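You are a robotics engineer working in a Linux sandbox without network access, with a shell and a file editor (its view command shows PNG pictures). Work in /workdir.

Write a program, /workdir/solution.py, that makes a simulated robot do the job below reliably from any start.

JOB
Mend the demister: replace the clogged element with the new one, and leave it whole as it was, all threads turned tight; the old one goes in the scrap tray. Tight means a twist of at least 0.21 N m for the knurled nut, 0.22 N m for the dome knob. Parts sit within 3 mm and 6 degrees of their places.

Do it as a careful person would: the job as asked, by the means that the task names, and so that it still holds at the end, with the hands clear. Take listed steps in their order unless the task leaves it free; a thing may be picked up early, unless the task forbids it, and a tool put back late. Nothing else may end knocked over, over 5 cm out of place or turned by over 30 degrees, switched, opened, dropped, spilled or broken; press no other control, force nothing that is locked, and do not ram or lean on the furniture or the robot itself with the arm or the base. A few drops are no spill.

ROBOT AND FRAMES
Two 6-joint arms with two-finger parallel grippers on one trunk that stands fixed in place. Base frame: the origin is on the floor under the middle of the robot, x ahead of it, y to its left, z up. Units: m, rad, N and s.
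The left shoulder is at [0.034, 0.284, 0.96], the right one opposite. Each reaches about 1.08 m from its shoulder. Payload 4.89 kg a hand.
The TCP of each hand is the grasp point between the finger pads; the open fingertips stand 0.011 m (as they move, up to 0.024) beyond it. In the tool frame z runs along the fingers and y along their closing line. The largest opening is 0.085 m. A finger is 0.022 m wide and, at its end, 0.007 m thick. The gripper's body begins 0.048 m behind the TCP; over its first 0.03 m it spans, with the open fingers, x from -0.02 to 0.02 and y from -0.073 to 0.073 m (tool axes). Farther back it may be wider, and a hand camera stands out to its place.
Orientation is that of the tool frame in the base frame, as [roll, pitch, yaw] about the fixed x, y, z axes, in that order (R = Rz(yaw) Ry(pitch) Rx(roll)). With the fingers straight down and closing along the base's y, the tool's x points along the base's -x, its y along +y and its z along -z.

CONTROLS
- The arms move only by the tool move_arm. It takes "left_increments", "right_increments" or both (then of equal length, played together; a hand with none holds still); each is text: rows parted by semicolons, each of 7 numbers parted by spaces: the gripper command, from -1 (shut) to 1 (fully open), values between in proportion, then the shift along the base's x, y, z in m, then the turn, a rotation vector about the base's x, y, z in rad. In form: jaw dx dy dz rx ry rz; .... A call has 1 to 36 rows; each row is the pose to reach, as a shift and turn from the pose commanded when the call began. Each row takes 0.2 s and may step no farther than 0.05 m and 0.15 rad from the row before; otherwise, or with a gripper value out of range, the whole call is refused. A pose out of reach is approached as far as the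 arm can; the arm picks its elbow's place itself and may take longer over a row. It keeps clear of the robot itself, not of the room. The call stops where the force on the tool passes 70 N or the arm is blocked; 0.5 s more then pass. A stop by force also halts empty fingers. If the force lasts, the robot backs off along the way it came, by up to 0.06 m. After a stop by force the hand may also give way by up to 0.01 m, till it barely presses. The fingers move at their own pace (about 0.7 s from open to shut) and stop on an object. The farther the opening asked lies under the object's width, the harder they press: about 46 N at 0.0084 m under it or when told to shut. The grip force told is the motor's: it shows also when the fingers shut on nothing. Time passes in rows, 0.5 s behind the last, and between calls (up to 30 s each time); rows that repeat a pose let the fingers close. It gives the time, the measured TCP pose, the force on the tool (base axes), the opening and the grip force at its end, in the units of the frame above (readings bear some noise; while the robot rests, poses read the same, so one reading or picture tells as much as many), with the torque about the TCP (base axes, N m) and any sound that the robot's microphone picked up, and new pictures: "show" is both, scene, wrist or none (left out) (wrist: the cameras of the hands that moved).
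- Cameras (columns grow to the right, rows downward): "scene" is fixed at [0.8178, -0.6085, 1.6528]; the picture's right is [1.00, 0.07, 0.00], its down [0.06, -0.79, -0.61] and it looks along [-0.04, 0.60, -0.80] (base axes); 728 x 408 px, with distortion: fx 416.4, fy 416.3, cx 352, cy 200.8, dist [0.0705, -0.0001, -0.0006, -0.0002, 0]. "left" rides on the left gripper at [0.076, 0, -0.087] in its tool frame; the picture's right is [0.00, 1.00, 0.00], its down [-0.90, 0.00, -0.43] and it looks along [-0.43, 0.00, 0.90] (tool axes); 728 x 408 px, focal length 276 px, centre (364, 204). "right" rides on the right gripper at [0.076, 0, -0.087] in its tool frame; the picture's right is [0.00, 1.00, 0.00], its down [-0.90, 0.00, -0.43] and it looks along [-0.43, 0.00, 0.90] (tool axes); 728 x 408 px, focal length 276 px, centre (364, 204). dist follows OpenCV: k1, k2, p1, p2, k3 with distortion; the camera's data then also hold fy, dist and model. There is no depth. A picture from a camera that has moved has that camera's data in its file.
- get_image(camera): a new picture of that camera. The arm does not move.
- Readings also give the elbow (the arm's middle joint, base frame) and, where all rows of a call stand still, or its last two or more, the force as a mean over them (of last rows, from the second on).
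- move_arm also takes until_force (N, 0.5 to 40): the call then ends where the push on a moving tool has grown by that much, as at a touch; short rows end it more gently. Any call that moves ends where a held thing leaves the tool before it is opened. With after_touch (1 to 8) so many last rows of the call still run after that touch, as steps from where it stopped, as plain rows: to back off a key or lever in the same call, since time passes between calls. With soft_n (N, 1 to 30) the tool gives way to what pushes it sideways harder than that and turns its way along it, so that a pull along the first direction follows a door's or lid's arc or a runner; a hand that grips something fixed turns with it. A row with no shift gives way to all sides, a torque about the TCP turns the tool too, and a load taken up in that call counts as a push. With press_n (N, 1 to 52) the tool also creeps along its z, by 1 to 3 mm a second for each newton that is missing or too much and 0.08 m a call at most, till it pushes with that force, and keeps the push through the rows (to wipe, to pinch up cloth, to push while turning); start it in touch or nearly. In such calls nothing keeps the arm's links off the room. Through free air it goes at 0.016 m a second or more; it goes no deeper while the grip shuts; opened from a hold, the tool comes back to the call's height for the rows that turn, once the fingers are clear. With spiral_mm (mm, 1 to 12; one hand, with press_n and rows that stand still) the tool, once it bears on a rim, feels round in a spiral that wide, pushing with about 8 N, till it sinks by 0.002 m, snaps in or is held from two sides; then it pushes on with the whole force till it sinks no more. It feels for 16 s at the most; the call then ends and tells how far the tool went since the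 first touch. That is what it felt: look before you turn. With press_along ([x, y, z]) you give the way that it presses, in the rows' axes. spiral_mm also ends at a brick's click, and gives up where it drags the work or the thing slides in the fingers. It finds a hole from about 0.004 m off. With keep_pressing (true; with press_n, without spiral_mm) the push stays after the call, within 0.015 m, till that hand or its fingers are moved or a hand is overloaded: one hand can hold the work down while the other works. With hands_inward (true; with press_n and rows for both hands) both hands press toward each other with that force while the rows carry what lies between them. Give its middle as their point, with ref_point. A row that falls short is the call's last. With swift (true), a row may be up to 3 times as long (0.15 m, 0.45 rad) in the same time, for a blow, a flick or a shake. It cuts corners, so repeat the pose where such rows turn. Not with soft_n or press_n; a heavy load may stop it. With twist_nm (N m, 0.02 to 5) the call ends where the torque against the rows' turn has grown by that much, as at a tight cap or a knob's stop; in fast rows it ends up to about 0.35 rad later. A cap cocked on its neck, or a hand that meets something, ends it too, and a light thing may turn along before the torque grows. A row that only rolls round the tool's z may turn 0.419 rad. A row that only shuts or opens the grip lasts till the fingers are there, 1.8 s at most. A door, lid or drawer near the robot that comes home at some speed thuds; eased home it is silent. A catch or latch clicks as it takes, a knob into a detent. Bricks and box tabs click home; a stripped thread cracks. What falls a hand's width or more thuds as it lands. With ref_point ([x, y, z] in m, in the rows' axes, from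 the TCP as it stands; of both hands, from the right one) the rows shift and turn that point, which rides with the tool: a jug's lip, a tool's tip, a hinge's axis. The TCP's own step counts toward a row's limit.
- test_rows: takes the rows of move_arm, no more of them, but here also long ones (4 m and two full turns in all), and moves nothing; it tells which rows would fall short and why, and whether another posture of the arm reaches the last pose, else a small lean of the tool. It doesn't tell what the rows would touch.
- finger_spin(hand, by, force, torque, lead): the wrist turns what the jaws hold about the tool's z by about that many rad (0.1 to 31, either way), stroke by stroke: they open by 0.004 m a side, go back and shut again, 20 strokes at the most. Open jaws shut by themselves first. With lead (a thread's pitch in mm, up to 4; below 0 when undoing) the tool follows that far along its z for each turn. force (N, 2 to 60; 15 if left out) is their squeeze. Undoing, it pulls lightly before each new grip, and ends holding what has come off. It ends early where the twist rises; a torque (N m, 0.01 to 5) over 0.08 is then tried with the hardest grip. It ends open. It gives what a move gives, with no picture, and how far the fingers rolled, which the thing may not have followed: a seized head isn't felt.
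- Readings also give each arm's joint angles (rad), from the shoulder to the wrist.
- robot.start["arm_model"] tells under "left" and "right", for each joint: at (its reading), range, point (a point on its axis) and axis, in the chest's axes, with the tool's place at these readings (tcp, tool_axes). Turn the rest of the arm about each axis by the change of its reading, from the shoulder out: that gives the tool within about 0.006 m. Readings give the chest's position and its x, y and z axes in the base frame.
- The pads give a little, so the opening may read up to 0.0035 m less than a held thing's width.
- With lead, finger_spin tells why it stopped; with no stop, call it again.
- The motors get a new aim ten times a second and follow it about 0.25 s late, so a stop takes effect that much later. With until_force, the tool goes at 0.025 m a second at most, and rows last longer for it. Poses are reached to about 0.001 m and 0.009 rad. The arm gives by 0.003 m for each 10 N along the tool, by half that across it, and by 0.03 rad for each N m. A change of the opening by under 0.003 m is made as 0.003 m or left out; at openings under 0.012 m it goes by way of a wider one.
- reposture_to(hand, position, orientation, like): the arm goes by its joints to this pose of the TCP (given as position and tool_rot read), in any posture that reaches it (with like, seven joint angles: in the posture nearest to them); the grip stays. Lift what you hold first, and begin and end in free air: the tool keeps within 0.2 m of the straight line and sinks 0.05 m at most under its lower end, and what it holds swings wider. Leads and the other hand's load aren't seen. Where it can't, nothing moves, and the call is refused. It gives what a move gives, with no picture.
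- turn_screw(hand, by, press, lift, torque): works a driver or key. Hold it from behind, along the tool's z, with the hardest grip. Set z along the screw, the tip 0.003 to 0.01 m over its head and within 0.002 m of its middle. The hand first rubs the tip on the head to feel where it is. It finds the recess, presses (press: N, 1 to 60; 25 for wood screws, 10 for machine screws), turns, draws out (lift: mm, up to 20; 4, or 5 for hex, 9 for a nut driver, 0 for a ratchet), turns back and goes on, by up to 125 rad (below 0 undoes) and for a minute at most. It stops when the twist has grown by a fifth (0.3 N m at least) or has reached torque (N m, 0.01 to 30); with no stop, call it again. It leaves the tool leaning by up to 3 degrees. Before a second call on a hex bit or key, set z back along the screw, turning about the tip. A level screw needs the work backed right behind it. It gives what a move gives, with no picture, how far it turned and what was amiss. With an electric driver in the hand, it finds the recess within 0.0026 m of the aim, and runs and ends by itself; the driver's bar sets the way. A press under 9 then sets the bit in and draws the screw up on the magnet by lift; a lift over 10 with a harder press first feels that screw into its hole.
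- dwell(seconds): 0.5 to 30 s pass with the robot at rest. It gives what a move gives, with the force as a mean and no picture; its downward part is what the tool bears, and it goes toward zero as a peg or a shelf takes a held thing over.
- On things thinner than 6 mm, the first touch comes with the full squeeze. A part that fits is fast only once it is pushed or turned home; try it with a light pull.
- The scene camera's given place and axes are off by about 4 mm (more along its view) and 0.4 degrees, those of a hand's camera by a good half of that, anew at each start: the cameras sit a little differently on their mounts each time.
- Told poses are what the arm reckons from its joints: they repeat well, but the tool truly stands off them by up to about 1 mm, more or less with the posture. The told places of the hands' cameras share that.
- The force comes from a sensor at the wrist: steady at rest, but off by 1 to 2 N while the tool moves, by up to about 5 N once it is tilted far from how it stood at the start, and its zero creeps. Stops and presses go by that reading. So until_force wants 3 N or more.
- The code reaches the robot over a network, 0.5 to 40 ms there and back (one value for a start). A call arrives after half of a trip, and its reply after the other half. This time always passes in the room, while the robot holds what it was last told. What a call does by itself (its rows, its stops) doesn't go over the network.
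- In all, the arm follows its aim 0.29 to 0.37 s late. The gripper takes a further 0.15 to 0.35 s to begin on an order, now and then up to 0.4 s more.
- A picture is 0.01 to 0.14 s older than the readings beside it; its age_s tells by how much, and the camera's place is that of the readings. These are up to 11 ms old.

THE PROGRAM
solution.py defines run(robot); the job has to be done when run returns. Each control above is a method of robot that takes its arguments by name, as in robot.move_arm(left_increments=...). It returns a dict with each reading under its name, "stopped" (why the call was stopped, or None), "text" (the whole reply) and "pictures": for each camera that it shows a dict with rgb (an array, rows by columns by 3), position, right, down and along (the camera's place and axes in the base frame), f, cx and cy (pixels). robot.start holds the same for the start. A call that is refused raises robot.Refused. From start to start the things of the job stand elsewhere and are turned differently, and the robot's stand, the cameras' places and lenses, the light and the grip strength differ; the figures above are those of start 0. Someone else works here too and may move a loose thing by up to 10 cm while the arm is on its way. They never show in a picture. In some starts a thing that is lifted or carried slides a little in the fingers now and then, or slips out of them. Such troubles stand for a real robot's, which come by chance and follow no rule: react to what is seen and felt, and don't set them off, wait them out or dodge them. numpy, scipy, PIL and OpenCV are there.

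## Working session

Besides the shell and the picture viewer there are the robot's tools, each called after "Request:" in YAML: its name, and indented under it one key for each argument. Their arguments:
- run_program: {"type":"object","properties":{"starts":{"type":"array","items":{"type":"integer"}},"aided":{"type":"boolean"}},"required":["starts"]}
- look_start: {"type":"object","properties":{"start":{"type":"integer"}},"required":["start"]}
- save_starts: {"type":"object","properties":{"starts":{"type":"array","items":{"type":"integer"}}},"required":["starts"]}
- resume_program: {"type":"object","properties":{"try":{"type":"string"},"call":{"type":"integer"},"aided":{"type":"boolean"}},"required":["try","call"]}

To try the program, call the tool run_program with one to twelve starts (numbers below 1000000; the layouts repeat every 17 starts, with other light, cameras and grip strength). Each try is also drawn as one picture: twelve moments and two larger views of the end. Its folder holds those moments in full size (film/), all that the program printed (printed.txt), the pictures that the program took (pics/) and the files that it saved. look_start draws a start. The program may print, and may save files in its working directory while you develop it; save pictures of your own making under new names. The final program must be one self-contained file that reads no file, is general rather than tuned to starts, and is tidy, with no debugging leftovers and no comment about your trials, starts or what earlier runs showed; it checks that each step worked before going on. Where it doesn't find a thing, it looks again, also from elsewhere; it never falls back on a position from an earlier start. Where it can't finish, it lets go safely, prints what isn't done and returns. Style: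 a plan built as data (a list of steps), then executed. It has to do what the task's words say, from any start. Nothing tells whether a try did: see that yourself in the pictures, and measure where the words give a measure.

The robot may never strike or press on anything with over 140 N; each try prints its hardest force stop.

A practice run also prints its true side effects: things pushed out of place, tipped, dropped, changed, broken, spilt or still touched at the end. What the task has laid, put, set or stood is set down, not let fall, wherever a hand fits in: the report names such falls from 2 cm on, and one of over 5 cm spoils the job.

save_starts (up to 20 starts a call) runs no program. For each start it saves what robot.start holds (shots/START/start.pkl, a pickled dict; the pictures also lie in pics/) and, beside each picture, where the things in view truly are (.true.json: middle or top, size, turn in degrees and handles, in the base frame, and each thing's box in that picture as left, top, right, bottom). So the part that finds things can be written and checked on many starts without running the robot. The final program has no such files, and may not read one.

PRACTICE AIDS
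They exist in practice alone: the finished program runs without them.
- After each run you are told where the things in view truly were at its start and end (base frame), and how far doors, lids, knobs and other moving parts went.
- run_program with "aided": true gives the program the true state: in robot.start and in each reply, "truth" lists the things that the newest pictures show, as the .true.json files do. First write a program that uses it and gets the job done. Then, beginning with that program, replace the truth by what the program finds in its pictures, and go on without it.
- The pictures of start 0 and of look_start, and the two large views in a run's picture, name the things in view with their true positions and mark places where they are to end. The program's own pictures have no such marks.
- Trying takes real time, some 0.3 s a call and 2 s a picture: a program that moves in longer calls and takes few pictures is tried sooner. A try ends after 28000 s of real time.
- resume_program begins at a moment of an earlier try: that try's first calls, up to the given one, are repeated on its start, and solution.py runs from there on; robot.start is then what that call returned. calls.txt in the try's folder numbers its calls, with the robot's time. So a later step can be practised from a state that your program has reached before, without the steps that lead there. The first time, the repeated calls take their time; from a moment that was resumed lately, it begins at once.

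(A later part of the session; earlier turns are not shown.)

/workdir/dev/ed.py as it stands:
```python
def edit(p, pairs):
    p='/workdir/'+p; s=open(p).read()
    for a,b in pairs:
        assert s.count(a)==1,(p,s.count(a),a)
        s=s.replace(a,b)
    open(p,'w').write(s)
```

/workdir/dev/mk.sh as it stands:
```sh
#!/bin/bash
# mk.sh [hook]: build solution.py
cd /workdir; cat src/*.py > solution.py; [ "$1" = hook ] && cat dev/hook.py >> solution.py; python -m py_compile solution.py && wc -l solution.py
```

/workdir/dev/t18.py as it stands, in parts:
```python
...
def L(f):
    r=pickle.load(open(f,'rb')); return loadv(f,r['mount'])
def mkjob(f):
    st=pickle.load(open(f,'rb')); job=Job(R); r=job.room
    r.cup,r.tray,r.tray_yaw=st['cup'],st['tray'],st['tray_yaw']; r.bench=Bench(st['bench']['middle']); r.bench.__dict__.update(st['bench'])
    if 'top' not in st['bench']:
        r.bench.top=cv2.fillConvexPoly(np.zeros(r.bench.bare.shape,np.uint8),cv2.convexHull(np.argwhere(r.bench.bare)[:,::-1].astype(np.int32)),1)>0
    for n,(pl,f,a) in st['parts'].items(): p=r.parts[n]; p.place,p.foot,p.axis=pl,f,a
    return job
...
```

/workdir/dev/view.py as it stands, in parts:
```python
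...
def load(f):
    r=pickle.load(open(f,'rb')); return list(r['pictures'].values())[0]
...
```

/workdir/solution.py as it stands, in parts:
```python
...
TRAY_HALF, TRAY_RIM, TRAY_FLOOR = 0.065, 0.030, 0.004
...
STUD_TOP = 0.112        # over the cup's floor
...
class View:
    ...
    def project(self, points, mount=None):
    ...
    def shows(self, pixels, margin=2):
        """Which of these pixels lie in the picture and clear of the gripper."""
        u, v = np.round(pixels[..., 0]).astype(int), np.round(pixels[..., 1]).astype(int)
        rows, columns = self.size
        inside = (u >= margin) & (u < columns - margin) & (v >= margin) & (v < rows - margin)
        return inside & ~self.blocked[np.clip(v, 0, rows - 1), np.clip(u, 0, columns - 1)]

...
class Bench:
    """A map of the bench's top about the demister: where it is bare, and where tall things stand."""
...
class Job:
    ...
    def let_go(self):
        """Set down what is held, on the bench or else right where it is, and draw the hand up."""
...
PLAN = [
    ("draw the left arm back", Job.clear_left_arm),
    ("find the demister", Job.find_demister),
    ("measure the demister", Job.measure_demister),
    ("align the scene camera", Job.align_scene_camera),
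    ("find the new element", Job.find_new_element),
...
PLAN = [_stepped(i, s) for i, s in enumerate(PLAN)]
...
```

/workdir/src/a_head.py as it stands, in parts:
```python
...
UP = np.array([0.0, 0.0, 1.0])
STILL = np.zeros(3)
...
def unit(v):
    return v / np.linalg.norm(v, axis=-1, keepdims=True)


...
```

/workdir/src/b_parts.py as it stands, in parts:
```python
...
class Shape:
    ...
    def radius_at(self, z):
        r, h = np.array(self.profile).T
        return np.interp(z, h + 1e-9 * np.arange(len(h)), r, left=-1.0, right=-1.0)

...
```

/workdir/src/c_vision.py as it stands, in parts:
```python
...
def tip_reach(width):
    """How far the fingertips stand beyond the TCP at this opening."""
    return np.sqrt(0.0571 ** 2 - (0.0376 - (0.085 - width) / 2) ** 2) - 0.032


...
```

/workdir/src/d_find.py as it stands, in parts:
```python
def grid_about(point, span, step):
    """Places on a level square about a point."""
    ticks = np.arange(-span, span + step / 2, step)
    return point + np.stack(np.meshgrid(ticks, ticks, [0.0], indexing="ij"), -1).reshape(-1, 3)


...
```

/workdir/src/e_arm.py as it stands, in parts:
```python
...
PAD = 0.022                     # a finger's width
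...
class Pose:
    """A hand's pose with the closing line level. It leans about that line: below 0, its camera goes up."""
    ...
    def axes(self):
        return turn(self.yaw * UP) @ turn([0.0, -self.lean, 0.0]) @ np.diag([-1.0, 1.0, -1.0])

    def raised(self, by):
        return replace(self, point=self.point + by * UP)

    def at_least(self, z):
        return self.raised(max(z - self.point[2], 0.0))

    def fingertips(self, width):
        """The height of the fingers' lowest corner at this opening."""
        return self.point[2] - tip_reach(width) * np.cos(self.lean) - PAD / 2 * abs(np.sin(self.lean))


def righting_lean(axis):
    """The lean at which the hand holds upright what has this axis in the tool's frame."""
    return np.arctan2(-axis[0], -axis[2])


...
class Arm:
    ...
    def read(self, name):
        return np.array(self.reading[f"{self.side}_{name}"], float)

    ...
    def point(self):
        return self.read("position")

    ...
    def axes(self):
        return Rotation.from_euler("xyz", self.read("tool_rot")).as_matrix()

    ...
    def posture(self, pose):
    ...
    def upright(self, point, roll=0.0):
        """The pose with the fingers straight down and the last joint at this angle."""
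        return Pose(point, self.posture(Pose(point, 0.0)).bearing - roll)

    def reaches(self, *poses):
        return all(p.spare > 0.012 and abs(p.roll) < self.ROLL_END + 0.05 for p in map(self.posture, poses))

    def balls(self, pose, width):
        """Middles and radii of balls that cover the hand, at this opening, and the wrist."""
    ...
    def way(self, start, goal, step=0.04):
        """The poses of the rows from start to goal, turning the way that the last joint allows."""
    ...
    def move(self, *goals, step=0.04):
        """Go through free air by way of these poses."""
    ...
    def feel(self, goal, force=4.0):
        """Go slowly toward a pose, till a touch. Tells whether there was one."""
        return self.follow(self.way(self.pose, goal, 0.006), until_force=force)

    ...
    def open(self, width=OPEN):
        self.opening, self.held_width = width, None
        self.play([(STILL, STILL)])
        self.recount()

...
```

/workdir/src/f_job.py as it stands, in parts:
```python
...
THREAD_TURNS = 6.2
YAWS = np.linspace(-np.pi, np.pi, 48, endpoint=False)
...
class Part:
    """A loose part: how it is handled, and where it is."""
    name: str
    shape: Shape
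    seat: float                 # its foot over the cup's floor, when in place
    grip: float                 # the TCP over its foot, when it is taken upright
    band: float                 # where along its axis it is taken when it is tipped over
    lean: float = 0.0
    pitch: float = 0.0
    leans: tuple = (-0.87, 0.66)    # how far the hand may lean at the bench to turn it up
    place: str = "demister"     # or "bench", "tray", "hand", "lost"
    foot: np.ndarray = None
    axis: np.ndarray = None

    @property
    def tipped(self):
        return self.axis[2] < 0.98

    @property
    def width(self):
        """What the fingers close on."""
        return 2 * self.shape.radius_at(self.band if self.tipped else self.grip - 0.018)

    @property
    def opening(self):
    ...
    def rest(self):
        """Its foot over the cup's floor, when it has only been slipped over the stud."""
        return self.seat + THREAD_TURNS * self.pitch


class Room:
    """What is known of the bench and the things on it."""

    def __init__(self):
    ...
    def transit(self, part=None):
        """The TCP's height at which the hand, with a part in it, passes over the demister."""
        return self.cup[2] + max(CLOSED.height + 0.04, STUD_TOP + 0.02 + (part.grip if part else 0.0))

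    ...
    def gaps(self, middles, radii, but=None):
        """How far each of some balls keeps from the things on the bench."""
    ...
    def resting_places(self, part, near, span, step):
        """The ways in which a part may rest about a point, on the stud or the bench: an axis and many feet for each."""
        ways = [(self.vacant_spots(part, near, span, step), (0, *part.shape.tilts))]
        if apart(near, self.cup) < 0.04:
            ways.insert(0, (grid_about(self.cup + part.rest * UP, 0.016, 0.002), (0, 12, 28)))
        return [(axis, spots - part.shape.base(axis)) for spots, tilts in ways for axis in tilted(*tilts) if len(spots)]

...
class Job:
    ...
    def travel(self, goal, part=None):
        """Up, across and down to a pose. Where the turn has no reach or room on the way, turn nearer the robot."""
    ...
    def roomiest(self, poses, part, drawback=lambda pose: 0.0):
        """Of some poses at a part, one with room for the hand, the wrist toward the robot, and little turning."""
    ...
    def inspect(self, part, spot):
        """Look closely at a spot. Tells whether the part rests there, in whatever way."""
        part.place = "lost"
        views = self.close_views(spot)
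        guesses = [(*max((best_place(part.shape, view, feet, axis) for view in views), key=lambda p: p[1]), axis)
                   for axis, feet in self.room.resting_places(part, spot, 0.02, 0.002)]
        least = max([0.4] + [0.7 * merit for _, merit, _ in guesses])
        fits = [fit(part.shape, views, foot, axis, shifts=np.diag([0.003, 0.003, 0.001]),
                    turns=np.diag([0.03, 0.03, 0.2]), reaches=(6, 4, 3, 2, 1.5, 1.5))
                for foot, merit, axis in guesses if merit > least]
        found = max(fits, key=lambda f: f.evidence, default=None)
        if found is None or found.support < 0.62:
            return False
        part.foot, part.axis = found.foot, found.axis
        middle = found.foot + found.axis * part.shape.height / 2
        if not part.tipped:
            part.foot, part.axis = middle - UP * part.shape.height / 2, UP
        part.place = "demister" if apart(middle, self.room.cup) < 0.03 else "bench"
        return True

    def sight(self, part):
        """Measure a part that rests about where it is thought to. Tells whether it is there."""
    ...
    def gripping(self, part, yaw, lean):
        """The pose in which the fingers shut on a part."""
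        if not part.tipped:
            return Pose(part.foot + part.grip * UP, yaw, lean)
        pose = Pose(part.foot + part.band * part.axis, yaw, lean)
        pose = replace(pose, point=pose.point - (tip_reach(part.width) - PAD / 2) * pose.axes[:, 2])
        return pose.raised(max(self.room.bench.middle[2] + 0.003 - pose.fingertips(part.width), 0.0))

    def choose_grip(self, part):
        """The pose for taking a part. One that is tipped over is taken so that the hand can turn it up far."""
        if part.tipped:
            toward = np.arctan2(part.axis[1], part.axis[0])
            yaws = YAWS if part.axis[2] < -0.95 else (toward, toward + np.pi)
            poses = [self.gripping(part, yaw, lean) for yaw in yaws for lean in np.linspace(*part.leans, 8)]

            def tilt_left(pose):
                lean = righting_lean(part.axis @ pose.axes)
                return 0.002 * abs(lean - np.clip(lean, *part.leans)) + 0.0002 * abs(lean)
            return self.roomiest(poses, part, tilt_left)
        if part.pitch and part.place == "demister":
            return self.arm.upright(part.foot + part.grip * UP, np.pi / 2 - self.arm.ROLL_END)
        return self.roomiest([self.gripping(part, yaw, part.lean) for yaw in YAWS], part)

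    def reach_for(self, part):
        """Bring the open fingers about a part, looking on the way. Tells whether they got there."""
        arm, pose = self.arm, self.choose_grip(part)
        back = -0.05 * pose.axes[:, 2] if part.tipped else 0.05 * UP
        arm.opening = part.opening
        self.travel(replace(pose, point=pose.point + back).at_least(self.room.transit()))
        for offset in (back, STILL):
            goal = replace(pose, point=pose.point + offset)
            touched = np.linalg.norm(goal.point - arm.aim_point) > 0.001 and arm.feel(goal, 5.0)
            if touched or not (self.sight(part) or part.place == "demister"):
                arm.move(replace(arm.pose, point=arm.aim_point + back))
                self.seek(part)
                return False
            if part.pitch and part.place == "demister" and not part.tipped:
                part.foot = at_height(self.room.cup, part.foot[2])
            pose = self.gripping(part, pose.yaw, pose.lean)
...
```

View /workdir/pics/m.png

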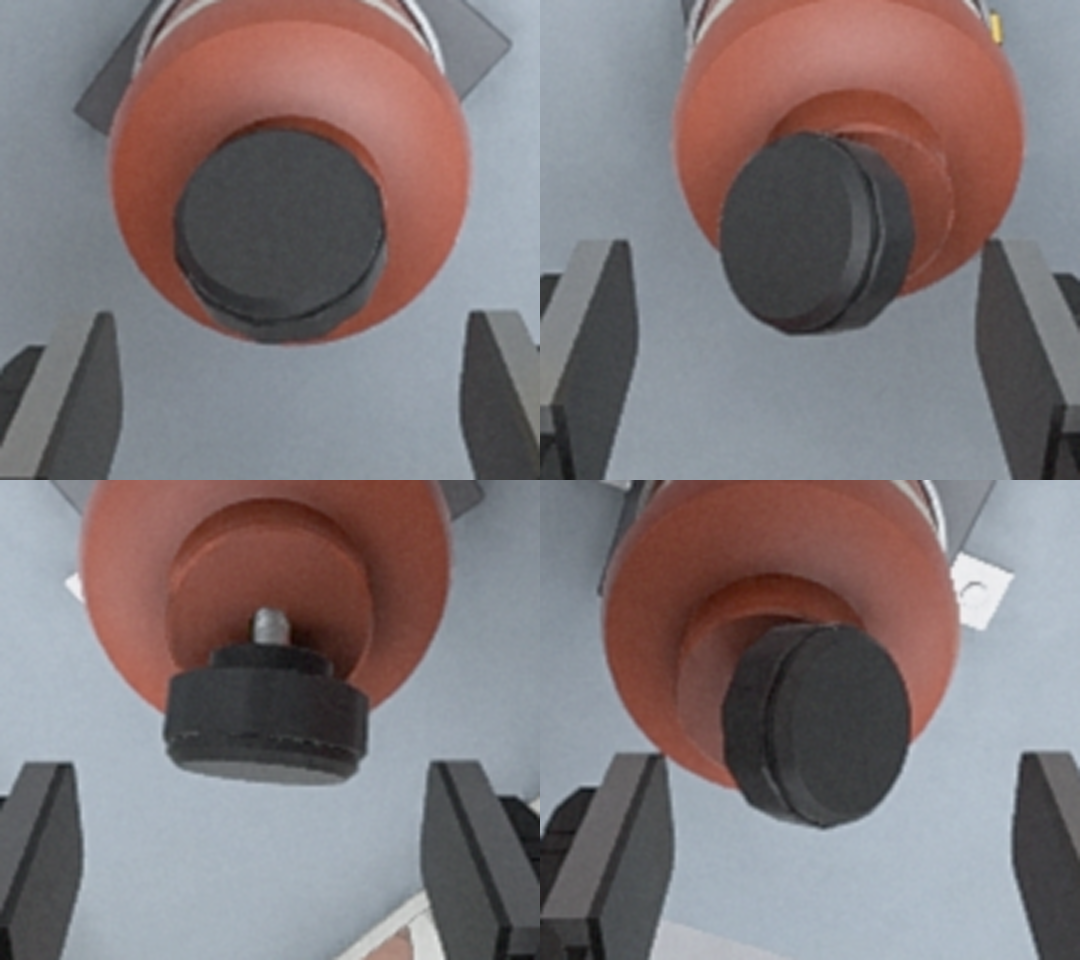

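```bash
cd /workdir; cat > /tmp/e1.py <<'E'
exec(open('/workdir/dev/ed.py').read())
edit('src/f_job.py',[
('''    foot: np.ndarray = None
    axis: np.ndarray = None

    @property
    def tipped''','''    foot: np.ndarray = None
    axis: np.ndarray = None
    awkward: bool = False       # tipped over or far off: taken with a leaning hand, and set down before use

    @property
    def tipped'''),
('''    band: float                 # where along its axis it is taken when it is tipped over''',
 '''    band: float                 # where along its axis it is taken when it lies awkwardly'''),
('self.band if self.tipped else self.grip','self.band if self.awkward else self.grip'),
('''            ways.insert(0, (grid_about(self.cup + part.rest * UP, 0.016, 0.002), (0, 12, 28)))''',
 '''            ways[:0] = [(grid_about(self.cup + height * UP, 0.016, 0.002), tilts)
                        for height, tilts in ((part.rest, (0, 12, 28)), (part.seat, (45,)))]'''),
('''        if not part.tipped:
            return Pose(part.foot + part.grip * UP, yaw, lean)''','''        if not part.awkward:
            return Pose(part.foot + part.grip * UP, yaw, lean)'''),
('''    def choose_grip(self, part):
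        """The pose for taking a part. One that is tipped over is taken so that the hand can turn it up far."""
        if part.tipped:
            toward = np.arctan2(part.axis[1], part.axis[0])
            yaws = YAWS if part.axis[2] < -0.95 else (toward, toward + np.pi)
            poses = [self.gripping(part, yaw, lean) for yaw in yaws for lean in np.linspace(*part.leans, 8)]

            def tilt_left(pose):
                lean = righting_lean(part.axis @ pose.axes)
                return 0.002 * abs(lean - np.clip(lean, *part.leans)) + 0.0002 * abs(lean)
            return self.roomiest(poses, part, tilt_left)
        if part.pitch and part.place == "demister":
            return self.arm.upright(part.foot + part.grip * UP, np.pi / 2 - self.arm.ROLL_END)
        return self.roomiest([self.gripping(part, yaw, part.lean) for yaw in YAWS], part)

    def reach_for(self, part):
        """Bring the open fingers about a part, looking on the way. Tells whether they got there."""
        arm, pose = self.arm, self.choose_grip(part)
        back = -0.05 * pose.axes[:, 2] if part.tipped else 0.05 * UP
        arm.opening = part.opening
        self.travel(replace(pose, point=pose.point + back).at_least(self.room.transit()))
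        for offset in (back, STILL):
            goal = replace(pose, point=pose.point + offset)
            touched = np.linalg.norm(goal.point - arm.aim_point) > 0.001 and arm.feel(goal, 5.0)
            if touched or not (self.sight(part) or part.place == "demister"):
                arm.move(replace(arm.pose, point=arm.aim_point + back))
''','''    def choose_grip(self, part):
        """The pose for taking a part. One that is tipped over is taken so that the hand can turn it up far."""
        part.awkward = part.tipped
        if not part.tipped:
            if part.pitch and part.place == "demister":
                return self.arm.upright(part.foot + part.grip * UP, np.pi / 2 - self.arm.ROLL_END)
            with suppress(Trouble):
                return self.roomiest([self.gripping(part, yaw, part.lean) for yaw in YAWS], part)
            part.awkward = True
        toward = np.arctan2(part.axis[1], part.axis[0])
        yaws = YAWS if not part.tipped or part.axis[2] < -0.95 else (toward, toward + np.pi)
        poses = [self.gripping(part, yaw, lean) for yaw in yaws for lean in np.linspace(*part.leans, 8)]
        poses = [pose for pose in poses if self.arm.reaches(part.standoff(pose).at_least(self.room.transit()))]

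        def tilt_left(pose):
            lean = righting_lean(part.axis @ pose.axes)
            return 0.002 * abs(lean - np.clip(lean, *part.leans)) + 0.0002 * abs(lean)
        return self.roomiest(poses, part, tilt_left)

    def reach_for(self, part):
        """Bring the open fingers about a part, looking on the way. Tells whether they got there."""
        arm, pose = self.arm, self.choose_grip(part)
        arm.opening = part.opening
        self.travel(part.standoff(pose).at_least(self.room.transit()))
        for last in (False, True):
            goal = pose if last else part.standoff(pose)
            touched = np.linalg.norm(goal.point - arm.aim_point) > 0.001 and arm.feel(goal, 5.0)
            if touched or not (self.sight(part) or part.place == "demister"):
                arm.move(part.standoff(arm.pose))
'''),
('''        return self.seat + THREAD_TURNS * self.pitch
''','''        return self.seat + THREAD_TURNS * self.pitch

    def standoff(self, pose):
        """Where the open fingers come from to get about it in this pose."""
        return replace(pose, point=pose.point + 0.05 * (-pose.axes[:, 2] if self.awkward else UP))
'''),
('''                if not part.tipped:
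                    return put(self, part)''','''                if not part.awkward:
                    return put(self, part)'''),
])
E
python /tmp/e1.py; cat > dev/t23.py <<'E'
exec(open('/workdir/dev/t18.py').read().split("if __name__")[0])
def setarm(job,p,roll,w=0.05):
    arm=job.arm; start=arm.upright(np.array(p),roll)
    arm.aim_point,arm.aim_axes=start.point,start.axes
    arm.reading=dict(arm.reading); arm.reading['right_joint angles']=[0,0,0,0,0,0,roll]; arm.reading['right_gripper_width']=w
def show(job,part):
    try: p=job.choose_grip(part)
    except Trouble as e: print(e); return
    s=job.arm.posture(p); print(p.point,'yaw %.2f lean %.2f spare %.3f roll %.2f'%(p.yaw,p.lean,s.spare,s.roll),'gap %.3f'%job.room.gaps(*job.arm.balls(p,part.opening),part).min(),part.awkward,part.width)
job=mkjob('runs/020_start137/state15.pkl'); part=job.room.parts['dome knob']; setarm(job,[0.74,-0.19,0.927],2.1)
job.close_views=lambda s:[L('runs/020_start137/v%03d.pkl'%n) for n in (366,368,370)]
_f=fit
def fit(*a,**k):
    r=_f(*a,**k)
    if r.support>0.5: print(r.foot,r.axis,r.support,r.count)
    return r
t0=time.time(); print(job.inspect(part,np.array([0.7439,-0.1934,0.874])),part.foot+part.axis*0.01,np.degrees(np.arccos(part.axis[2])),time.time()-t0)
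show(job,part)
job=mkjob('runs/020_start143/state15.pkl'); part=job.room.parts['dome knob']; setarm(job,[0.669,-0.0638,0.9279],2.1)
part.foot=np.array([0.6568,-0.0631,0.7572]); part.axis=unit(np.array([0.8669,0.4984,-0.007])); part.place='bench'
show(job,part)
job=mkjob('runs/020_start131/state13.pkl'); setarm(job,[0.8,0.1,0.9279],2.1)
for n in ('knurled nut','dome knob','dome','clamp plate','new element'):
    part=job.room.parts[n]; old=(part.foot,part.place); part.foot=np.array([0.869,0.124,0.74]); part.axis=UP; part.place='bench'
    show(job,part); part.foot,part.place=old
E
python dev/t23.py
```

```text
[ 0.731  -0.1923  0.8759] [0.7751 0.0029 0.6318] 0.7712177121771218 542
[ 0.731  -0.1923  0.8758] [0.775  0.0061 0.6319] 0.7734806629834254 543
[ 0.7319 -0.191   0.8752] [ 0.6695 -0.1477  0.7279] 0.5036764705882353 544
True [ 0.7388 -0.1922  0.8822] 50.810245307284134 8.409518480300903
[ 0.7419 -0.1922  0.8948] yaw 0.01 lean -0.21 spare 0.131 roll 0.12 gap 0.010 True 0.0356
[ 0.6705 -0.0552  0.7686] yaw 0.52 lean -0.43 spare 0.103 roll -0.14 gap 0.023 True 0.0356
[0.8614 0.1209 0.7687] yaw 0.39 lean 0.66 spare 0.083 roll 0.06 gap 0.028 True 0.0282
[0.8618 0.121  0.7682] yaw 0.39 lean 0.66 spare 0.082 roll 0.06 gap 0.027 True 0.0356
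[0.8624 0.1174 0.8474] yaw -2.36 lean -0.87 spare 0.111 roll 2.87 gap 0.042 True 0.038500004749997624
[0.8627 0.1223 0.7666] yaw 0.26 lean 0.66 spare 0.075 roll 0.18 gap 0.033 True 0.0492
[0.869 0.124 0.777] yaw -3.01 lean -0.60 spare 0.056 roll -2.83 gap 0.036 False 0.0514
```

```bash
cd /workdir; cat > /tmp/e1.py <<'E'
exec(open('/workdir/dev/ed.py').read())
edit('src/f_job.py',[
('''    band: float                 # where along its axis it is taken when it lies awkwardly''',
'''    band: float                 # where along its axis it is taken when it is tipped over'''),
('''    @property
    def width(self):
        """What the fingers close on."""
        return 2 * self.shape.radius_at(self.band if self.awkward else self.grip - 0.018)
''','''    @property
    def waist(self):
        """Where along its axis the fingers close on it."""
        return self.band if self.tipped else self.grip - 0.018

    @property
    def width(self):
        return 2 * self.shape.radius_at(self.waist)
'''),
('''        if not part.awkward:
            return Pose(part.foot + part.grip * UP, yaw, lean)
        pose = Pose(part.foot + part.band * part.axis, yaw, lean)
        pose = replace(pose, point=pose.point - (tip_reach(part.width) - PAD / 2) * pose.axes[:, 2])
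        return pose.raised(max(self.room.bench.middle[2] + 0.003 - pose.fingertips(part.width), 0.0))
''','''        pose, tip = Pose(part.foot + part.grip * UP, yaw, lean), tip_reach(part.width)
        if not part.awkward:
            return pose
        lowest = self.room.bench.middle[2] + 0.003 if part.tipped else pose.point[2] - tip
        pose = replace(pose, point=part.foot + part.waist * part.axis - (tip - PAD / 2) * pose.axes[:, 2])
        return pose.raised(max(lowest - pose.fingertips(part.width), 0.0))
'''),
])
E
python /tmp/e1.py; python dev/t23.py; cat dev/exp2.py
```

```text
[ 0.731  -0.1923  0.8759] [0.7751 0.0029 0.6318] 0.7712177121771218 542
[ 0.731  -0.1923  0.8758] [0.775  0.0061 0.6319] 0.7734806629834254 543
[ 0.7319 -0.191   0.8752] [ 0.6695 -0.1477  0.7279] 0.5036764705882353 544
True [ 0.7388 -0.1922  0.8822] 50.810245307284134 7.091600179672241
[ 0.7419 -0.1922  0.8948] yaw 0.01 lean -0.21 spare 0.131 roll 0.12 gap 0.010 True 0.0356
[ 0.6705 -0.0552  0.7686] yaw 0.52 lean -0.43 spare 0.103 roll -0.14 gap 0.023 True 0.0356
[0.8614 0.1209 0.7691] yaw 0.39 lean 0.66 spare 0.083 roll 0.06 gap 0.028 True 0.0282
[0.8618 0.121  0.7693] yaw 0.39 lean 0.66 spare 0.082 roll 0.06 gap 0.028 True 0.0356
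[0.8625 0.1175 0.8462] yaw -2.36 lean -0.87 spare 0.110 roll 2.87 gap 0.041 True 0.04
[0.8612 0.1208 0.7711] yaw 0.39 lean 0.66 spare 0.083 roll 0.06 gap 0.029 True 0.0232
[0.869 0.124 0.777] yaw -3.01 lean -0.60 spare 0.056 roll -2.83 gap 0.036 False 0.0514

# ======================= drop + topple experiment
_forced = set(); _done = set(); _rng = []; _busy = []
Part.tipped = property(lambda s: s.axis[2] < 0.98 or s.name in _forced)
def _random():
    if not _rng:
        c = _JOB[0].room.cup; _rng.append(np.random.default_rng(int(abs(c[0] * 1e7 + c[1] * 1e8))))
    return _rng[0]
_play = Arm.play
def _dropping(self, rows, **options):
    job = _JOB[0] if _JOB else None
    held = job and next((p for p in job.room.parts.values() if p.place == 'hand'), None)
    if held and self.held_width and not options and not _busy and len(rows) >= 3 and _sys._getframe(1).f_code.co_name == 'follow' and not held.tipped and _random().random() < DROP_P:
        k = _random().integers(0, len(rows) - 1)
        rows = (rows + rows[-1:] * 3)[:k + 4]
        text = '; '.join(' '.join('%.5f' % v for v in (-1 if i < k else 2 * (self.held_width + 0.008) / 0.085 - 1, *s, *r)) for i, (s, r) in enumerate(rows))
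        self.reading = self.robot.move_arm(right_increments=text)
        self.aim_point, self.aim_axes, self.held_width = self.point, self.axes, None
        _say('!!!! LET FALL', held.name, 'row', k, 'at', self.point)
        raise Setback('was let fall')
    return _play(self, rows, **options)
Arm.play = _dropping
def _toppling(put):
    def w(job, part):
        if part.name in _done or part.name not in TOPPLE: return put(job, part)
        _done.add(part.name); _busy.append(1)
        try:
            job.park(part)
            def grip(p):
                lo, hi = p.leans
                if p.axis[2] > 0.98: return job.roomiest([job.gripping(p, y, l) for y in YAWS for l in (lo, hi)], p)
                toward = np.arctan2(p.axis[1], p.axis[0])
                return job.roomiest([job.gripping(p, toward + np.pi, lo), job.gripping(p, toward, hi)], p)
            job.choose_grip = grip
            for k in range(TOPPLE[part.name]):
                _forced.add(part.name); _say('!!!! TOPPLING', part.name, k)
                job.take(part)
                lean = part.leans[int(job.arm.pose.lean < 0)]
                def holding(p, spot, yaw):
                    pose = Pose(spot, yaw, lean)
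                    return replace(pose, point=spot - pose.axes @ job.hold[0] - p.shape.base(pose.axes @ job.hold[1]))
                job.holding = holding
                spot = next(s for s in job.room.parking_spots(part, job.arm.shoulder) if job.has_room(part, s))
                pose = job.resting(part, spot)
                job.travel(pose.raised(0.025), part)
                job.arm.feel(pose.raised(-0.012))
                job.arm.open(part.opening); job.arm.move(job.arm.pose.raised(0.05))
                _forced.clear()
                part.place, part.foot = 'lost', spot
                if k + 1 < TOPPLE[part.name]: job.seek(part)
        except Setback: raise
        except Trouble as t:
            _say('!!!! topple trouble', t); part.place = 'lost'
        finally:
            _forced.clear(); _busy.clear(); job.__dict__.pop('choose_grip', None); job.__dict__.pop('holding', None)
        raise Setback('was toppled')
    return w
PLAN = [(s[0], s[1], s[2], _toppling(s[3])) if len(s) == 4 else s for s in PLAN]
```

```bash
cd /workdir; ls dev; grep -l resum dev/* | head; grep -n "LET FALL\|==== STEP 1[2-6]" runs/020_start131/log.txt; sed -n 533,541p runs/020_start131/log.txt | cut -c1-200
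```

```text
base.py
cal.pkl
cases.pkl
digest.py
drops.py
e1.py
e2.py
e3.py
e4.py
e5.py
e6.py
e7.py
e8.py
ed.py
exp2.py
f.sh
hook.py
insp.pkl
m2.pkl
mk.sh
mont.py
solution_v1_hook.py
src_v2
t1.py
t10.py
t11.py
t12.py
t13.py
t14.py
t15.py
t16.py
t17.py
t18.py
t19.py
t2.py
t20.py
t21.py
t22.py
t23.py
t24.py
t25.py
t26.py
t27.py
t28.py
t3.py
t4.py
t5.py
t6.py
t7.py
t8.py
t9.py
topple.py
view.py
vt.py
316:!!!! LET FALL clamp plate row 4 at [ 0.597  -0.0591  0.9293]
342:!!!! LET FALL clamp plate row 6 at [ 0.5969 -0.0581  0.9291]
369:!!!! LET FALL clamp plate row 6 at [ 0.6089 -0.0532  0.9287]
488:==== STEP 12 fit the clamp plate call 330
519:==== STEP 13 screw the knurled nut tight call 348
535:!!!! LET FALL knurled nut row 2 at [ 0.7984 -0.1213  0.9275]
       fit foot [ 0.7242 -0.0028  0.9004] axis [-0.0274 -0.0001  0.9996] support 0.94 n 109
#357 t655 rt1270 _dropping<move<travel<lower_on_stud  p[0.7984, -0.1213, 0.9275] q6 -2.90 F[-0.4, 0.8, 0.3] Tz 0.00 w 0.0364 g0 heard: thud
!!!! LET FALL knurled nut row 2 at [ 0.7984 -0.1213  0.9275]
!!!! DROPPED ('was let fall',) _dropping<move<travel<lower_on_stud
#358 PIC scene _dropped<_dropping<move<travel | knurled nut [0.869, 0.124, 0.747] tilt 0 yaw -179.0
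#359 PIC right _dropped<_dropping<move<travel | 
#360 t656 rt1274 _dropping<open<transfer  p[0.7984, -0.1214, 0.9273] q6 -2.90 F[-0.4, 0.9, 0.2] Tz 0.01 w 0.0451 g0 
#361 PIC right look<other_views<seek<take | 
       best_place [0.8704 0.1247 0.7398] 0.85 [0. 0. 1.]grep: dev/src_v2: Is a directory
```

```bash
cd /workdir; cat > dev/resume.py <<'E'

# ======================= resume hook
def _resumed(robot):
    p = np.array(robot.start['right_position'])
    case = min(CASES, key=lambda c: np.linalg.norm(p - c['at']))
    if 'arm_model' not in robot.start: robot.start['arm_model'] = ARM_MODEL
    job = Job(robot); r = job.room; st = _pk.loads(case['state'])
    r.cup, r.tray, r.tray_yaw = st['cup'], st['tray'], st['tray_yaw']; r.bench = Bench(st['bench']['middle']); r.bench.__dict__.update(st['bench'])
    for n, (pl, f, a) in st['parts'].items(): q = r.parts[n]; q.place, q.foot, q.axis = pl, f, a
    job.mounts['right'] = st['mount']
    q = r.parts[case['part']]; q.place, q.foot = 'lost', np.array(case.get('foot', p)); job.arm.opening = q.opening
    for number, (title, action, *arguments) in list(enumerate(PLAN))[case['step']:]:
        try: action(job, *arguments)
        except (Trouble, robot.Refused) as trouble:
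            job.let_go(); print('Stopped:', trouble); return
        print('Done', title)
_run = _resumed
E
cat > dev/mkres.py <<'E'
import pickle,glob,sys,zlib,base64,os
os.system('dev/mk.sh hook')
cases=eval(sys.argv[1])
for c in cases: c['state']=open('runs/%s/state%02d.pkl'%(c['run'],c['step']),'rb').read()
am=pickle.load(open(sorted(glob.glob('shots/*/start.pkl'))[0],'rb'))['arm_model']
blob=base64.b64encode(zlib.compress(pickle.dumps((cases,am)))).decode()
open('solution.py','a').write(open('dev/resume.py').read()+"import zlib,base64\nCASES,ARM_MODEL=_pk.loads(zlib.decompress(base64.b64decode('%s')))\n"%blob)
E
python dev/mkres.py "[dict(run='020_start131',step=13,part='knurled nut',at=[0.7984,-0.1214,0.9273]),dict(run='020_start137',step=15,part='dome knob',at=[0.7288,-0.1917,0.9257]),dict(run='020_start143',step=15,part='dome knob',at=[0.669,-0.0638,0.9279])]"; python -m py_compile solution.py; ls -la solution.py
```

```text
1438 solution.py
-rw-r--r-- 1 agent agent 572036 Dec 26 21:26 solution.py
```

Request:
resume_program:
  try: "020_start137"
  call: 363
  aided: true

```text
start 137: the program ran to its end; ended at 876 s after 81 calls; force stops 0; side effects: none; picture: runs/021_start137/film.png
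truly, at the start (base frame, m): element middle [0.742, -0.385, 0.762], turned -164.0 degrees; filter dome middle [0.728, -0.191, 0.818], turned -45.0 degrees; dome knob middle [0.728, -0.191, 0.878], turned -45.0 degrees; scrap tray top [0.947, -0.336, 0.744], turned -63.0 degrees; fire hose cabinet right door middle [0.498, 0.42, 1.1], turned to 0.0 degrees (shut 0.0, open 100.0)
truly, at the end (base frame, m): element middle [0.728, -0.192, 0.79], turned -148.0 degrees; filter dome middle [0.729, -0.191, 0.818], turned -46.0 degrees; dome knob middle [0.728, -0.191, 0.878], turned 83.0 degrees; clogged element middle [0.948, -0.334, 0.766], turned -90.0 degrees; scrap tray top [0.947, -0.336, 0.744], turned -63.0 degrees; fire hose cabinet right door middle [0.498, 0.42, 1.1], turned to 0.0 degrees (shut 0.0, open 100.0)
truly, parts that move: fire hose cabinet right door turns from 0 (shut) to 100 (open) degrees: 0 at the start, 0 to 0 on the way, 0 at the end; blue mailer left inner wall turns from 90 (shut) to 0 (open) degrees: 0 at the start, 0 to 0 on the way, 0 at the end; blue mailer left wall top turns from 90 (shut) to 0 (open) degrees: 0 at the start, 0 to 0 on the way, 0 at the end
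Done screw the dome knob tight
Done stand clear
```

```bash
cd /workdir; ls runs | tail -3; tail -c 300 solution.py | head -c 100; echo; grep -c CASES solution.py; grep -v "^       \|PIC" runs/021_start137/log.txt | cut -c1-170 | head -40
```

```text
020_start146
020_start147
021_start137
X5y28a9Sh/uJ58b7MeU/XPmru/k/7+MiX/W9hctpt1OMqGU6iOu17Rsyf4562BUwIpK1ib+SU7On56R65+vfWxleudIPRP/5GFFa
2
==== STEP 15 screw the dome knob tight call 0
#2 t694 rt3 move<travel<close_views<inspect  p[0.7416, -0.1931, 0.9266] q6 -2.10 F[-0.9, -0.8, -0.2] Tz -0.02 w 0.0532 g0 
#4 t698 rt8 move<travel<close_views<inspect  p[0.7415, -0.1936, 0.9271] q6 -0.00 F[0.1, -0.9, 0.4] Tz -0.03 w 0.0532 g0 
#6 t703 rt13 move<travel<close_views<inspect  p[0.7416, -0.1935, 0.9272] q6 2.10 F[-0.4, -1.2, -0.2] Tz -0.02 w 0.0532 g0 
#8 t713 rt28 move<travel<reach_for<<genexpr>  p[0.7523, -0.1923, 0.944] q6 0.11 F[-0.3, -1.1, 0.2] Tz -0.05 w 0.0532 g0 
#10 t716 rt31 feel<reach_for<<genexpr><take {'until_force': 5.0} p[0.7414, -0.1925, 0.8949] q6 0.11 F[-0.2, -0.6, 1.2] Tz -0.02 w 0.0532 g0 
#12 t718 rt34 shut<grasp<<genexpr><take  p[0.7414, -0.1924, 0.8951] q6 0.11 F[-0.2, -0.9, 1.6] Tz -0.03 w 0.0348 g40 
#13 t719 rt36 feel<take<transfer<_resumed {'until_force': 15.0} p[0.7409, -0.1924, 0.9273] q6 0.11 F[-0.1, -1.0, -0.1] Tz -0.05 w 0.0348 g40 
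#15 t722 rt42 move<travel<carry<park  p[0.717, -0.0464, 0.9269] q6 0.33 F[0.0, -1.6, -2.3] Tz 0.12 w 0.0348 g39 
#17 t724 rt46 move<travel<set_down<park  p[0.7174, -0.0462, 0.7846] q6 0.33 F[0.0, -1.3, -2.1] Tz 0.10 w 0.0348 g40 
#19 t726 rt50 feel<set_down<park<transfer {'until_force': 4.0} p[0.718, -0.0459, 0.7643] q6 0.33 F[0.8, -1.1, -0.5] Tz 0.08 w 0.0348 g40 stopped in row 6 (right hand): th
#20 t727 rt51 open<release<set_down<park  p[0.718, -0.0459, 0.7642] q6 0.33 F[0.5, -1.1, -1.4] Tz 0.08 w 0.0525 g0 
#21 t728 rt52 move<release<set_down<park  p[0.7178, -0.0463, 0.8139] q6 0.33 F[0.4, -1.5, -2.4] Tz 0.11 w 0.0525 g0 
#22 t733 rt57 move<travel<close_views<inspect  p[0.7223, -0.0476, 0.9272] q6 2.10 F[-0.4, -1.0, -0.1] Tz -0.01 w 0.0525 g0 
#24 t738 rt62 move<travel<close_views<inspect  p[0.7221, -0.0476, 0.927] q6 -0.00 F[-0.2, -0.9, -0.1] Tz -0.02 w 0.0525 g0 
#26 t743 rt67 move<travel<close_views<inspect  p[0.7223, -0.0477, 0.9271] q6 -2.10 F[-0.3, -1.1, 0.1] Tz -0.02 w 0.0525 g0 
#28 t745 rt72 move<travel<reach_for<<genexpr>  p[0.7221, -0.0467, 0.9272] q6 -2.15 F[-0.2, -1.1, 0.1] Tz -0.02 w 0.0525 g0 
#29 t750 rt76 feel<reach_for<<genexpr><take {'until_force': 5.0} p[0.7222, -0.0467, 0.8163] q6 -2.15 F[-0.3, -0.8, 0.8] Tz 0.00 w 0.0525 g0 
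#31 t753 rt80 feel<reach_for<<genexpr><take {'until_force': 5.0} p[0.7219, -0.0469, 0.7664] q6 -2.15 F[-0.4, -0.8, 0.9] Tz -0.01 w 0.0525 g0 
#33 t754 rt82 move<reach_for<<genexpr><take  p[0.7221, -0.0469, 0.7667] q6 -2.15 F[-0.3, -0.6, 0.8] Tz -0.01 w 0.0525 g0 
#34 t756 rt85 shut<grasp<<genexpr><take  p[0.7221, -0.0469, 0.7666] q6 -2.15 F[-0.3, -0.7, 0.6] Tz 0.00 w 0.0355 g40 
#35 t758 rt88 move<take<transfer<_resumed  p[0.722, -0.047, 0.9276] q6 -2.15 F[-0.5, -1.0, -0.4] Tz -0.02 w 0.0355 g40 
#37 t760 rt93 move<travel<lower_on_stud<mount_part  p[0.7277, -0.1907, 0.9274] q6 -2.90 F[-0.3, -0.7, 0.2] Tz -0.02 w 0.0355 g40 
#38 t762 rt94 move<lower_on_stud<mount_part<transfer  p[0.728, -0.1908, 0.9174] q6 -2.90 F[-0.3, -1.1, 0.3] Tz 0.00 w 0.0355 g40 
#40 t763 rt97 move<lower_on_stud<mount_part<transfer  p[0.7289, -0.1905, 0.9172] q6 -2.90 F[-0.5, -1.2, -0.1] Tz -0.01 w 0.0355 g40 
#41 t764 rt99 feel<lower_on_stud<mount_part<transfer {'until_force': 4.0} p[0.7286, -0.1908, 0.9058] q6 -2.90 F[0.1, -1.6, -0.2] Tz -0.02 w 0.0355 g40 stopped in row 4 (r
#42 t770 rt108 spiral<lower_on_stud<mount_part<transfer {'press_n': 8, 'spiral_mm': 4, 'press_along': [0, 0, -1]} p[0.7286, -0.1913, 0.9007] q6 -2.90 F[0.5, -0.5, 0.6] Tz
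#43 t771 rt110 spiral<lower_on_stud<mount_part<transfer  p[0.7286, -0.1913, 0.9007] q6 -2.90 F[0.2, -0.2, 0.5] Tz 0.00 w 0.0355 g40 
#44 t775 rt118 roll<start_thread<mount_part<transfer {'press_n': 5, 'twist_nm': 0.15} p[0.7286, -0.1912, 0.8996] q6 2.90 F[-1.7, -0.4, 4.7] Tz 0.01 w 0.0355 g40 
#45 t776 rt119 start_thread<mount_part<transfer<_resumed  p[0.7286, -0.1913, 0.8996] q6 2.90 F[-1.0, 1.9, -4.2] Tz -0.05 w 0.0355 g40 
#46 t778 rt121 open<regrip<run_down<mount_part  p[0.7286, -0.1913, 0.8996] q6 2.90 F[-0.3, -1.1, 0.2] Tz -0.02 w 0.0452 g0 
#47 t779 rt122 move<regrip<run_down<mount_part  p[0.7276, -0.1919, 0.9017] q6 2.90 F[-0.6, -0.6, 0.0] Tz -0.02 w 0.0452 g0 
#48 t780 rt123 move<regrip<run_down<mount_part  p[0.7287, -0.1912, 0.8996] q6 2.90 F[-0.6, -1.1, 0.3] Tz -0.01 w 0.0452 g0 
#49 t784 rt127 roll<regrip<run_down<mount_part  p[0.7288, -0.1913, 0.8998] q6 -2.90 F[-0.4, -1.0, 0.2] Tz -0.01 w 0.0452 g0 
#50 t786 rt129 shut<grasp<regrip<run_down  p[0.7288, -0.1913, 0.8998] q6 -2.90 F[-0.3, -1.1, 0.4] Tz 0.00 w 0.0352 g40 
#51 t789 rt136 roll<stroke<run_down<mount_part {'twist_nm': 0.12} p[0.7286, -0.1912, 0.8989] q6 2.90 F[-0.4, -0.6, 0.1] Tz 0.02 w 0.0352 g40 
#52 t790 rt137 open<regrip<run_down<mount_part  p[0.7286, -0.1913, 0.8989] q6 2.90 F[-0.7, -1.1, 0.1] Tz -0.01 w 0.0460 g0 
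#53 t791 rt138 move<regrip<run_down<mount_part  p[0.7286, -0.1913, 0.8989] q6 2.90 F[-0.5, -0.8, 0.1] Tz -0.01 w 0.0460 g0 
#54 t795 rt141 roll<regrip<run_down<mount_part  p[0.7285, -0.1912, 0.8988] q6 -2.91 F[-0.7, -1.0, 0.1] Tz -0.01 w 0.0460 g0 
#55 t797 rt144 shut<grasp<regrip<run_down  p[0.7285, -0.1914, 0.8989] q6 -2.90 F[-0.7, -1.1, 0.3] Tz 0.01 w 0.0348 g40 
```

Request:
resume_program:
  try: "020_start131"
  call: 360
  aided: true

```text
start 131: the program ran to its end; ended at 1013 s after 153 calls; force stops 0; side effects: none; picture: runs/022_start131/film.png
truly, at the start (base frame, m): element middle [0.678, -0.164, 0.762], turned 49.0 degrees; filter dome middle [0.799, -0.12, 0.818], turned -45.0 degrees; dome knob middle [0.799, -0.12, 0.878], turned -45.0 degrees; scrap tray top [1.014, -0.297, 0.744], turned -64.0 degrees; fire hose cabinet right door middle [0.568, 0.491, 1.1], turned to 0.0 degrees (shut 0.0, open 100.0)
truly, at the end (base frame, m): element middle [0.8, -0.12, 0.79], turned 49.0 degrees; filter dome middle [0.8, -0.121, 0.818], turned -45.0 degrees; dome knob middle [0.799, -0.12, 0.878], turned 10.0 degrees; clogged element middle [1.015, -0.296, 0.766], turned -59.0 degrees; scrap tray top [1.014, -0.297, 0.744], turned -64.0 degrees; fire hose cabinet right door middle [0.568, 0.491, 1.1], turned to 0.0 degrees (shut 0.0, open 100.0)
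truly, parts that move: fire hose cabinet right door turns from 0 (shut) to 100 (open) degrees: 0 at the start, 0 to 0 on the way, 0 at the end; blue mailer left inner wall turns from 90 (shut) to 0 (open) degrees: 0 at the start, 0 to 0 on the way, 0 at the end; blue mailer left wall top turns from 90 (shut) to 0 (open) degrees: 0 at the start, 0 to 0 on the way, 0 at the end; blue mailer left outer wall turns from 90 (shut) to 0 (open) degrees: -0 at the start, -0 to -0 on the way, -0 at the end; blue mailer left back ear turns from 90 (shut) to 0 (open) degrees: 0 at the start, 0 to 0 on the way, 0 at the end
Done screw the knurled nut tight
Done fit the dome
Done screw the dome knob tight
Done stand clear
```

Request:
resume_program:
  try: "020_start143"
  call: 441
  aided: true

```text
start 143: the program ran to its end; ended at 1062 s after 91 calls; force stops 0; side effects: none; picture: runs/023_start143/film.png
truly, at the start (base frame, m): element middle [0.698, -0.165, 0.762], turned -166.0 degrees; filter dome middle [0.799, -0.12, 0.818], turned -45.0 degrees; dome knob middle [0.799, -0.12, 0.878], turned -45.0 degrees; scrap tray top [0.918, -0.348, 0.744], turned -35.0 degrees; fire hose cabinet right door middle [0.569, 0.491, 1.1], turned to 0.0 degrees (shut 0.0, open 100.0)
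truly, at the end (base frame, m): element middle [0.799, -0.12, 0.79], turned -159.0 degrees; filter dome middle [0.8, -0.121, 0.818], turned -45.0 degrees; dome knob middle [0.799, -0.12, 0.878], turned 146.0 degrees; clogged element middle [0.919, -0.348, 0.766], turned -65.0 degrees; scrap tray top [0.919, -0.348, 0.744], turned -35.0 degrees; fire hose cabinet right door middle [0.569, 0.491, 1.1], turned to 0.0 degrees (shut 0.0, open 100.0); demister leaflet middle [0.993, 0.018, 0.873], turned -65.0 degrees; scrap tray middle [0.919, -0.348, 0.755], turned -35.0 degrees
truly, parts that move: fire hose cabinet right door turns from 0 (shut) to 100 (open) degrees: 0 at the start, 0 to 0 on the way, 0 at the end; blue mailer left inner wall turns from 90 (shut) to 0 (open) degrees: 0 at the start, 0 to 0 on the way, 0 at the end; blue mailer left wall top turns from 90 (shut) to 0 (open) degrees: 0 at the start, 0 to 0 on the way, 0 at the end
Done screw the dome knob tight
Done stand clear
```

```bash
cd /workdir; cp -r src dev/src_v3; python - <<'E'
import re,glob
for f in sorted(glob.glob('src/*.py')):
    s=open(f).read().strip('\n')+'\n'
    if f.endswith('d_find.py') and not s.startswith('# ---'):
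        s='# ---------------------------------------------------------------- searching in pictures\n\n'+s
    if not f.endswith('a_head.py'): s='\n\n'+s
    open(f,'w').write(s)
E
dev/mk.sh; awk 'length>120{print FILENAME": "FNR": "length": "$0}' solution.py; python -m pyflakes solution.py 2>&1 | head; python - <<'E'
import ast,re,collections
s=open('/workdir/solution.py').read(); t=ast.parse(s)
names=collections.Counter(re.findall(r'[A-Za-z_]\w*',s))
for n in ast.walk(t):
    if isinstance(n,(ast.FunctionDef,ast.ClassDef)) and names[n.name]<2: print('unused def',n.name)
    if isinstance(n,(ast.Import,ast.ImportFrom)):
        for a in n.names:
            if names[a.asname or a.name]<2: print('unused import',a.name)
    if isinstance(n,ast.Name) and isinstance(n.ctx,ast.Store) and names[n.id]<2: print('unused name',n.id)
    if isinstance(n,ast.Attribute) and isinstance(n.ctx,ast.Store) and names[n.attr]<2: print('unused attr',n.attr)
    if isinstance(n,ast.FunctionDef):
        used={x.id for x in ast.walk(n) if isinstance(x,ast.Name) and isinstance(x.ctx,ast.Load)}
        for a in n.args.args:
            if a.arg not in used and a.arg!='self': print('unused arg',n.name,a.arg)
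        for x in ast.walk(n):
            if isinstance(x,ast.Name) and isinstance(x.ctx,ast.Store) and x.id not in used and x.id!='_': print('unused local',n.name,x.id)
print(re.findall(r'\n{4,}',s))
E
grep -n "open(\|print(\|truth\|pickle" solution.py
```

```text
1364 solution.py
solution.py: 414: 121:         spill = [np.minimum(*(v.read(p, y) * v.shows(p) for p in (v.project(around), v.project(around + TRAY_RIM * UP))))
solution.py: 751: 121:         posts = [(*self.cup[:2], r, self.cup[2] + top) for r, top in ((0.075, -0.015), (0.05, 0.009), (0.004, STUD_TOP))]
python3.13: No module named pyflakes
[]
661:    def open(self, width=OPEN):
1091:            self.arm.open(part.opening)
1152:        self.arm.open(part.opening)
1236:        arm.open(part.width + 0.010)
1310:                print(f"The {name} {setback}; fetching it again.")
1313:                self.arm.open(part.opening)
1330:            arm.open(min(arm.width + 0.016, arm.OPEN))
1362:            print(f"Stopped: {trouble}. Not done: " + "; ".join(step[0] for step in PLAN[number:]) + ".")
1364:        print(f"Done: {title}.")
```

```bash
cd /workdir; cat > /tmp/e1.py <<'E'
exec(open('/workdir/dev/ed.py').read())
edit('src/d_find.py',[
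('''        spill = [np.minimum(*(v.read(p, y) * v.shows(p) for p in (v.project(around), v.project(around + TRAY_RIM * UP))))
''','''        spill = [np.minimum(*(v.read(p, y) * v.shows(p) for p in map(v.project, (around, around + TRAY_RIM * UP))))
''')])
edit('src/f_job.py',[
('''        posts = [(*self.cup[:2], r, self.cup[2] + top) for r, top in ((0.075, -0.015), (0.05, 0.009), (0.004, STUD_TOP))]
''','''        foot_cup_stud = (0.075, -0.015), (0.05, 0.009), (0.004, STUD_TOP)
        posts = [(*self.cup[:2], r, self.cup[2] + top) for r, top in foot_cup_stud]
'''),
('''        except (Trouble, robot.Refused) as trouble:
            job.let_go()
''','''        except Exception as trouble:    # whatever it is, the hand has to let go
            job.let_go()
''')])
E
python /tmp/e1.py; dev/mk.sh; awk 'length>120{print FILENAME": "FNR": "length": "$0}' solution.py; tail -40 solution.py; cp solution.py dev/final_candidate_1.py
```

```text
1365 solution.py
                self.park(held)
        with suppress(Trouble, self.robot.Refused):
            if arm.held_width:
                arm.feel(arm.pose.raised(self.room.bench.middle[2] - 0.01 - self.underside(held)))
        with suppress(Trouble, self.robot.Refused):
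            arm.open(min(arm.width + 0.016, arm.OPEN))
            arm.move(arm.pose.at_least(BENCH_GUESS + 0.22))


PLAN = [
    ("draw the left arm back", Job.clear_left_arm),
    ("find the demister", Job.find_demister),
    ("measure the demister", Job.measure_demister),
    ("align the scene camera", Job.align_scene_camera),
    ("find the new element", Job.find_new_element),
    ("find the scrap tray and free room", Job.chart_bench),
    ("unscrew the dome knob", Job.transfer, "dome knob", Job.park),
    ("lift the dome off", Job.transfer, "dome", Job.park),
    ("unscrew the knurled nut", Job.transfer, "knurled nut", Job.park),
    ("lift the clamp plate off", Job.transfer, "clamp plate", Job.park),
    ("put the clogged element in the scrap tray", Job.transfer, "clogged element", Job.scrap),
    ("fit the new element", Job.transfer, "new element", Job.mount_part),
    ("fit the clamp plate", Job.transfer, "clamp plate", Job.mount_part),
    ("screw the knurled nut tight", Job.transfer, "knurled nut", Job.mount_part),
    ("fit the dome", Job.transfer, "dome", Job.mount_part),
    ("screw the dome knob tight", Job.transfer, "dome knob", Job.mount_part),
    ("stand clear", Job.stand_clear),
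]


def run(robot):
    job = Job(robot)
    for number, (title, action, *arguments) in enumerate(PLAN):
        try:
            action(job, *arguments)
        except Exception as trouble:    # whatever it is, the hand has to let go
            job.let_go()
            print(f"Stopped: {trouble}. Not done: " + "; ".join(step[0] for step in PLAN[number:]) + ".")
            return
        print(f"Done: {title}.")
```

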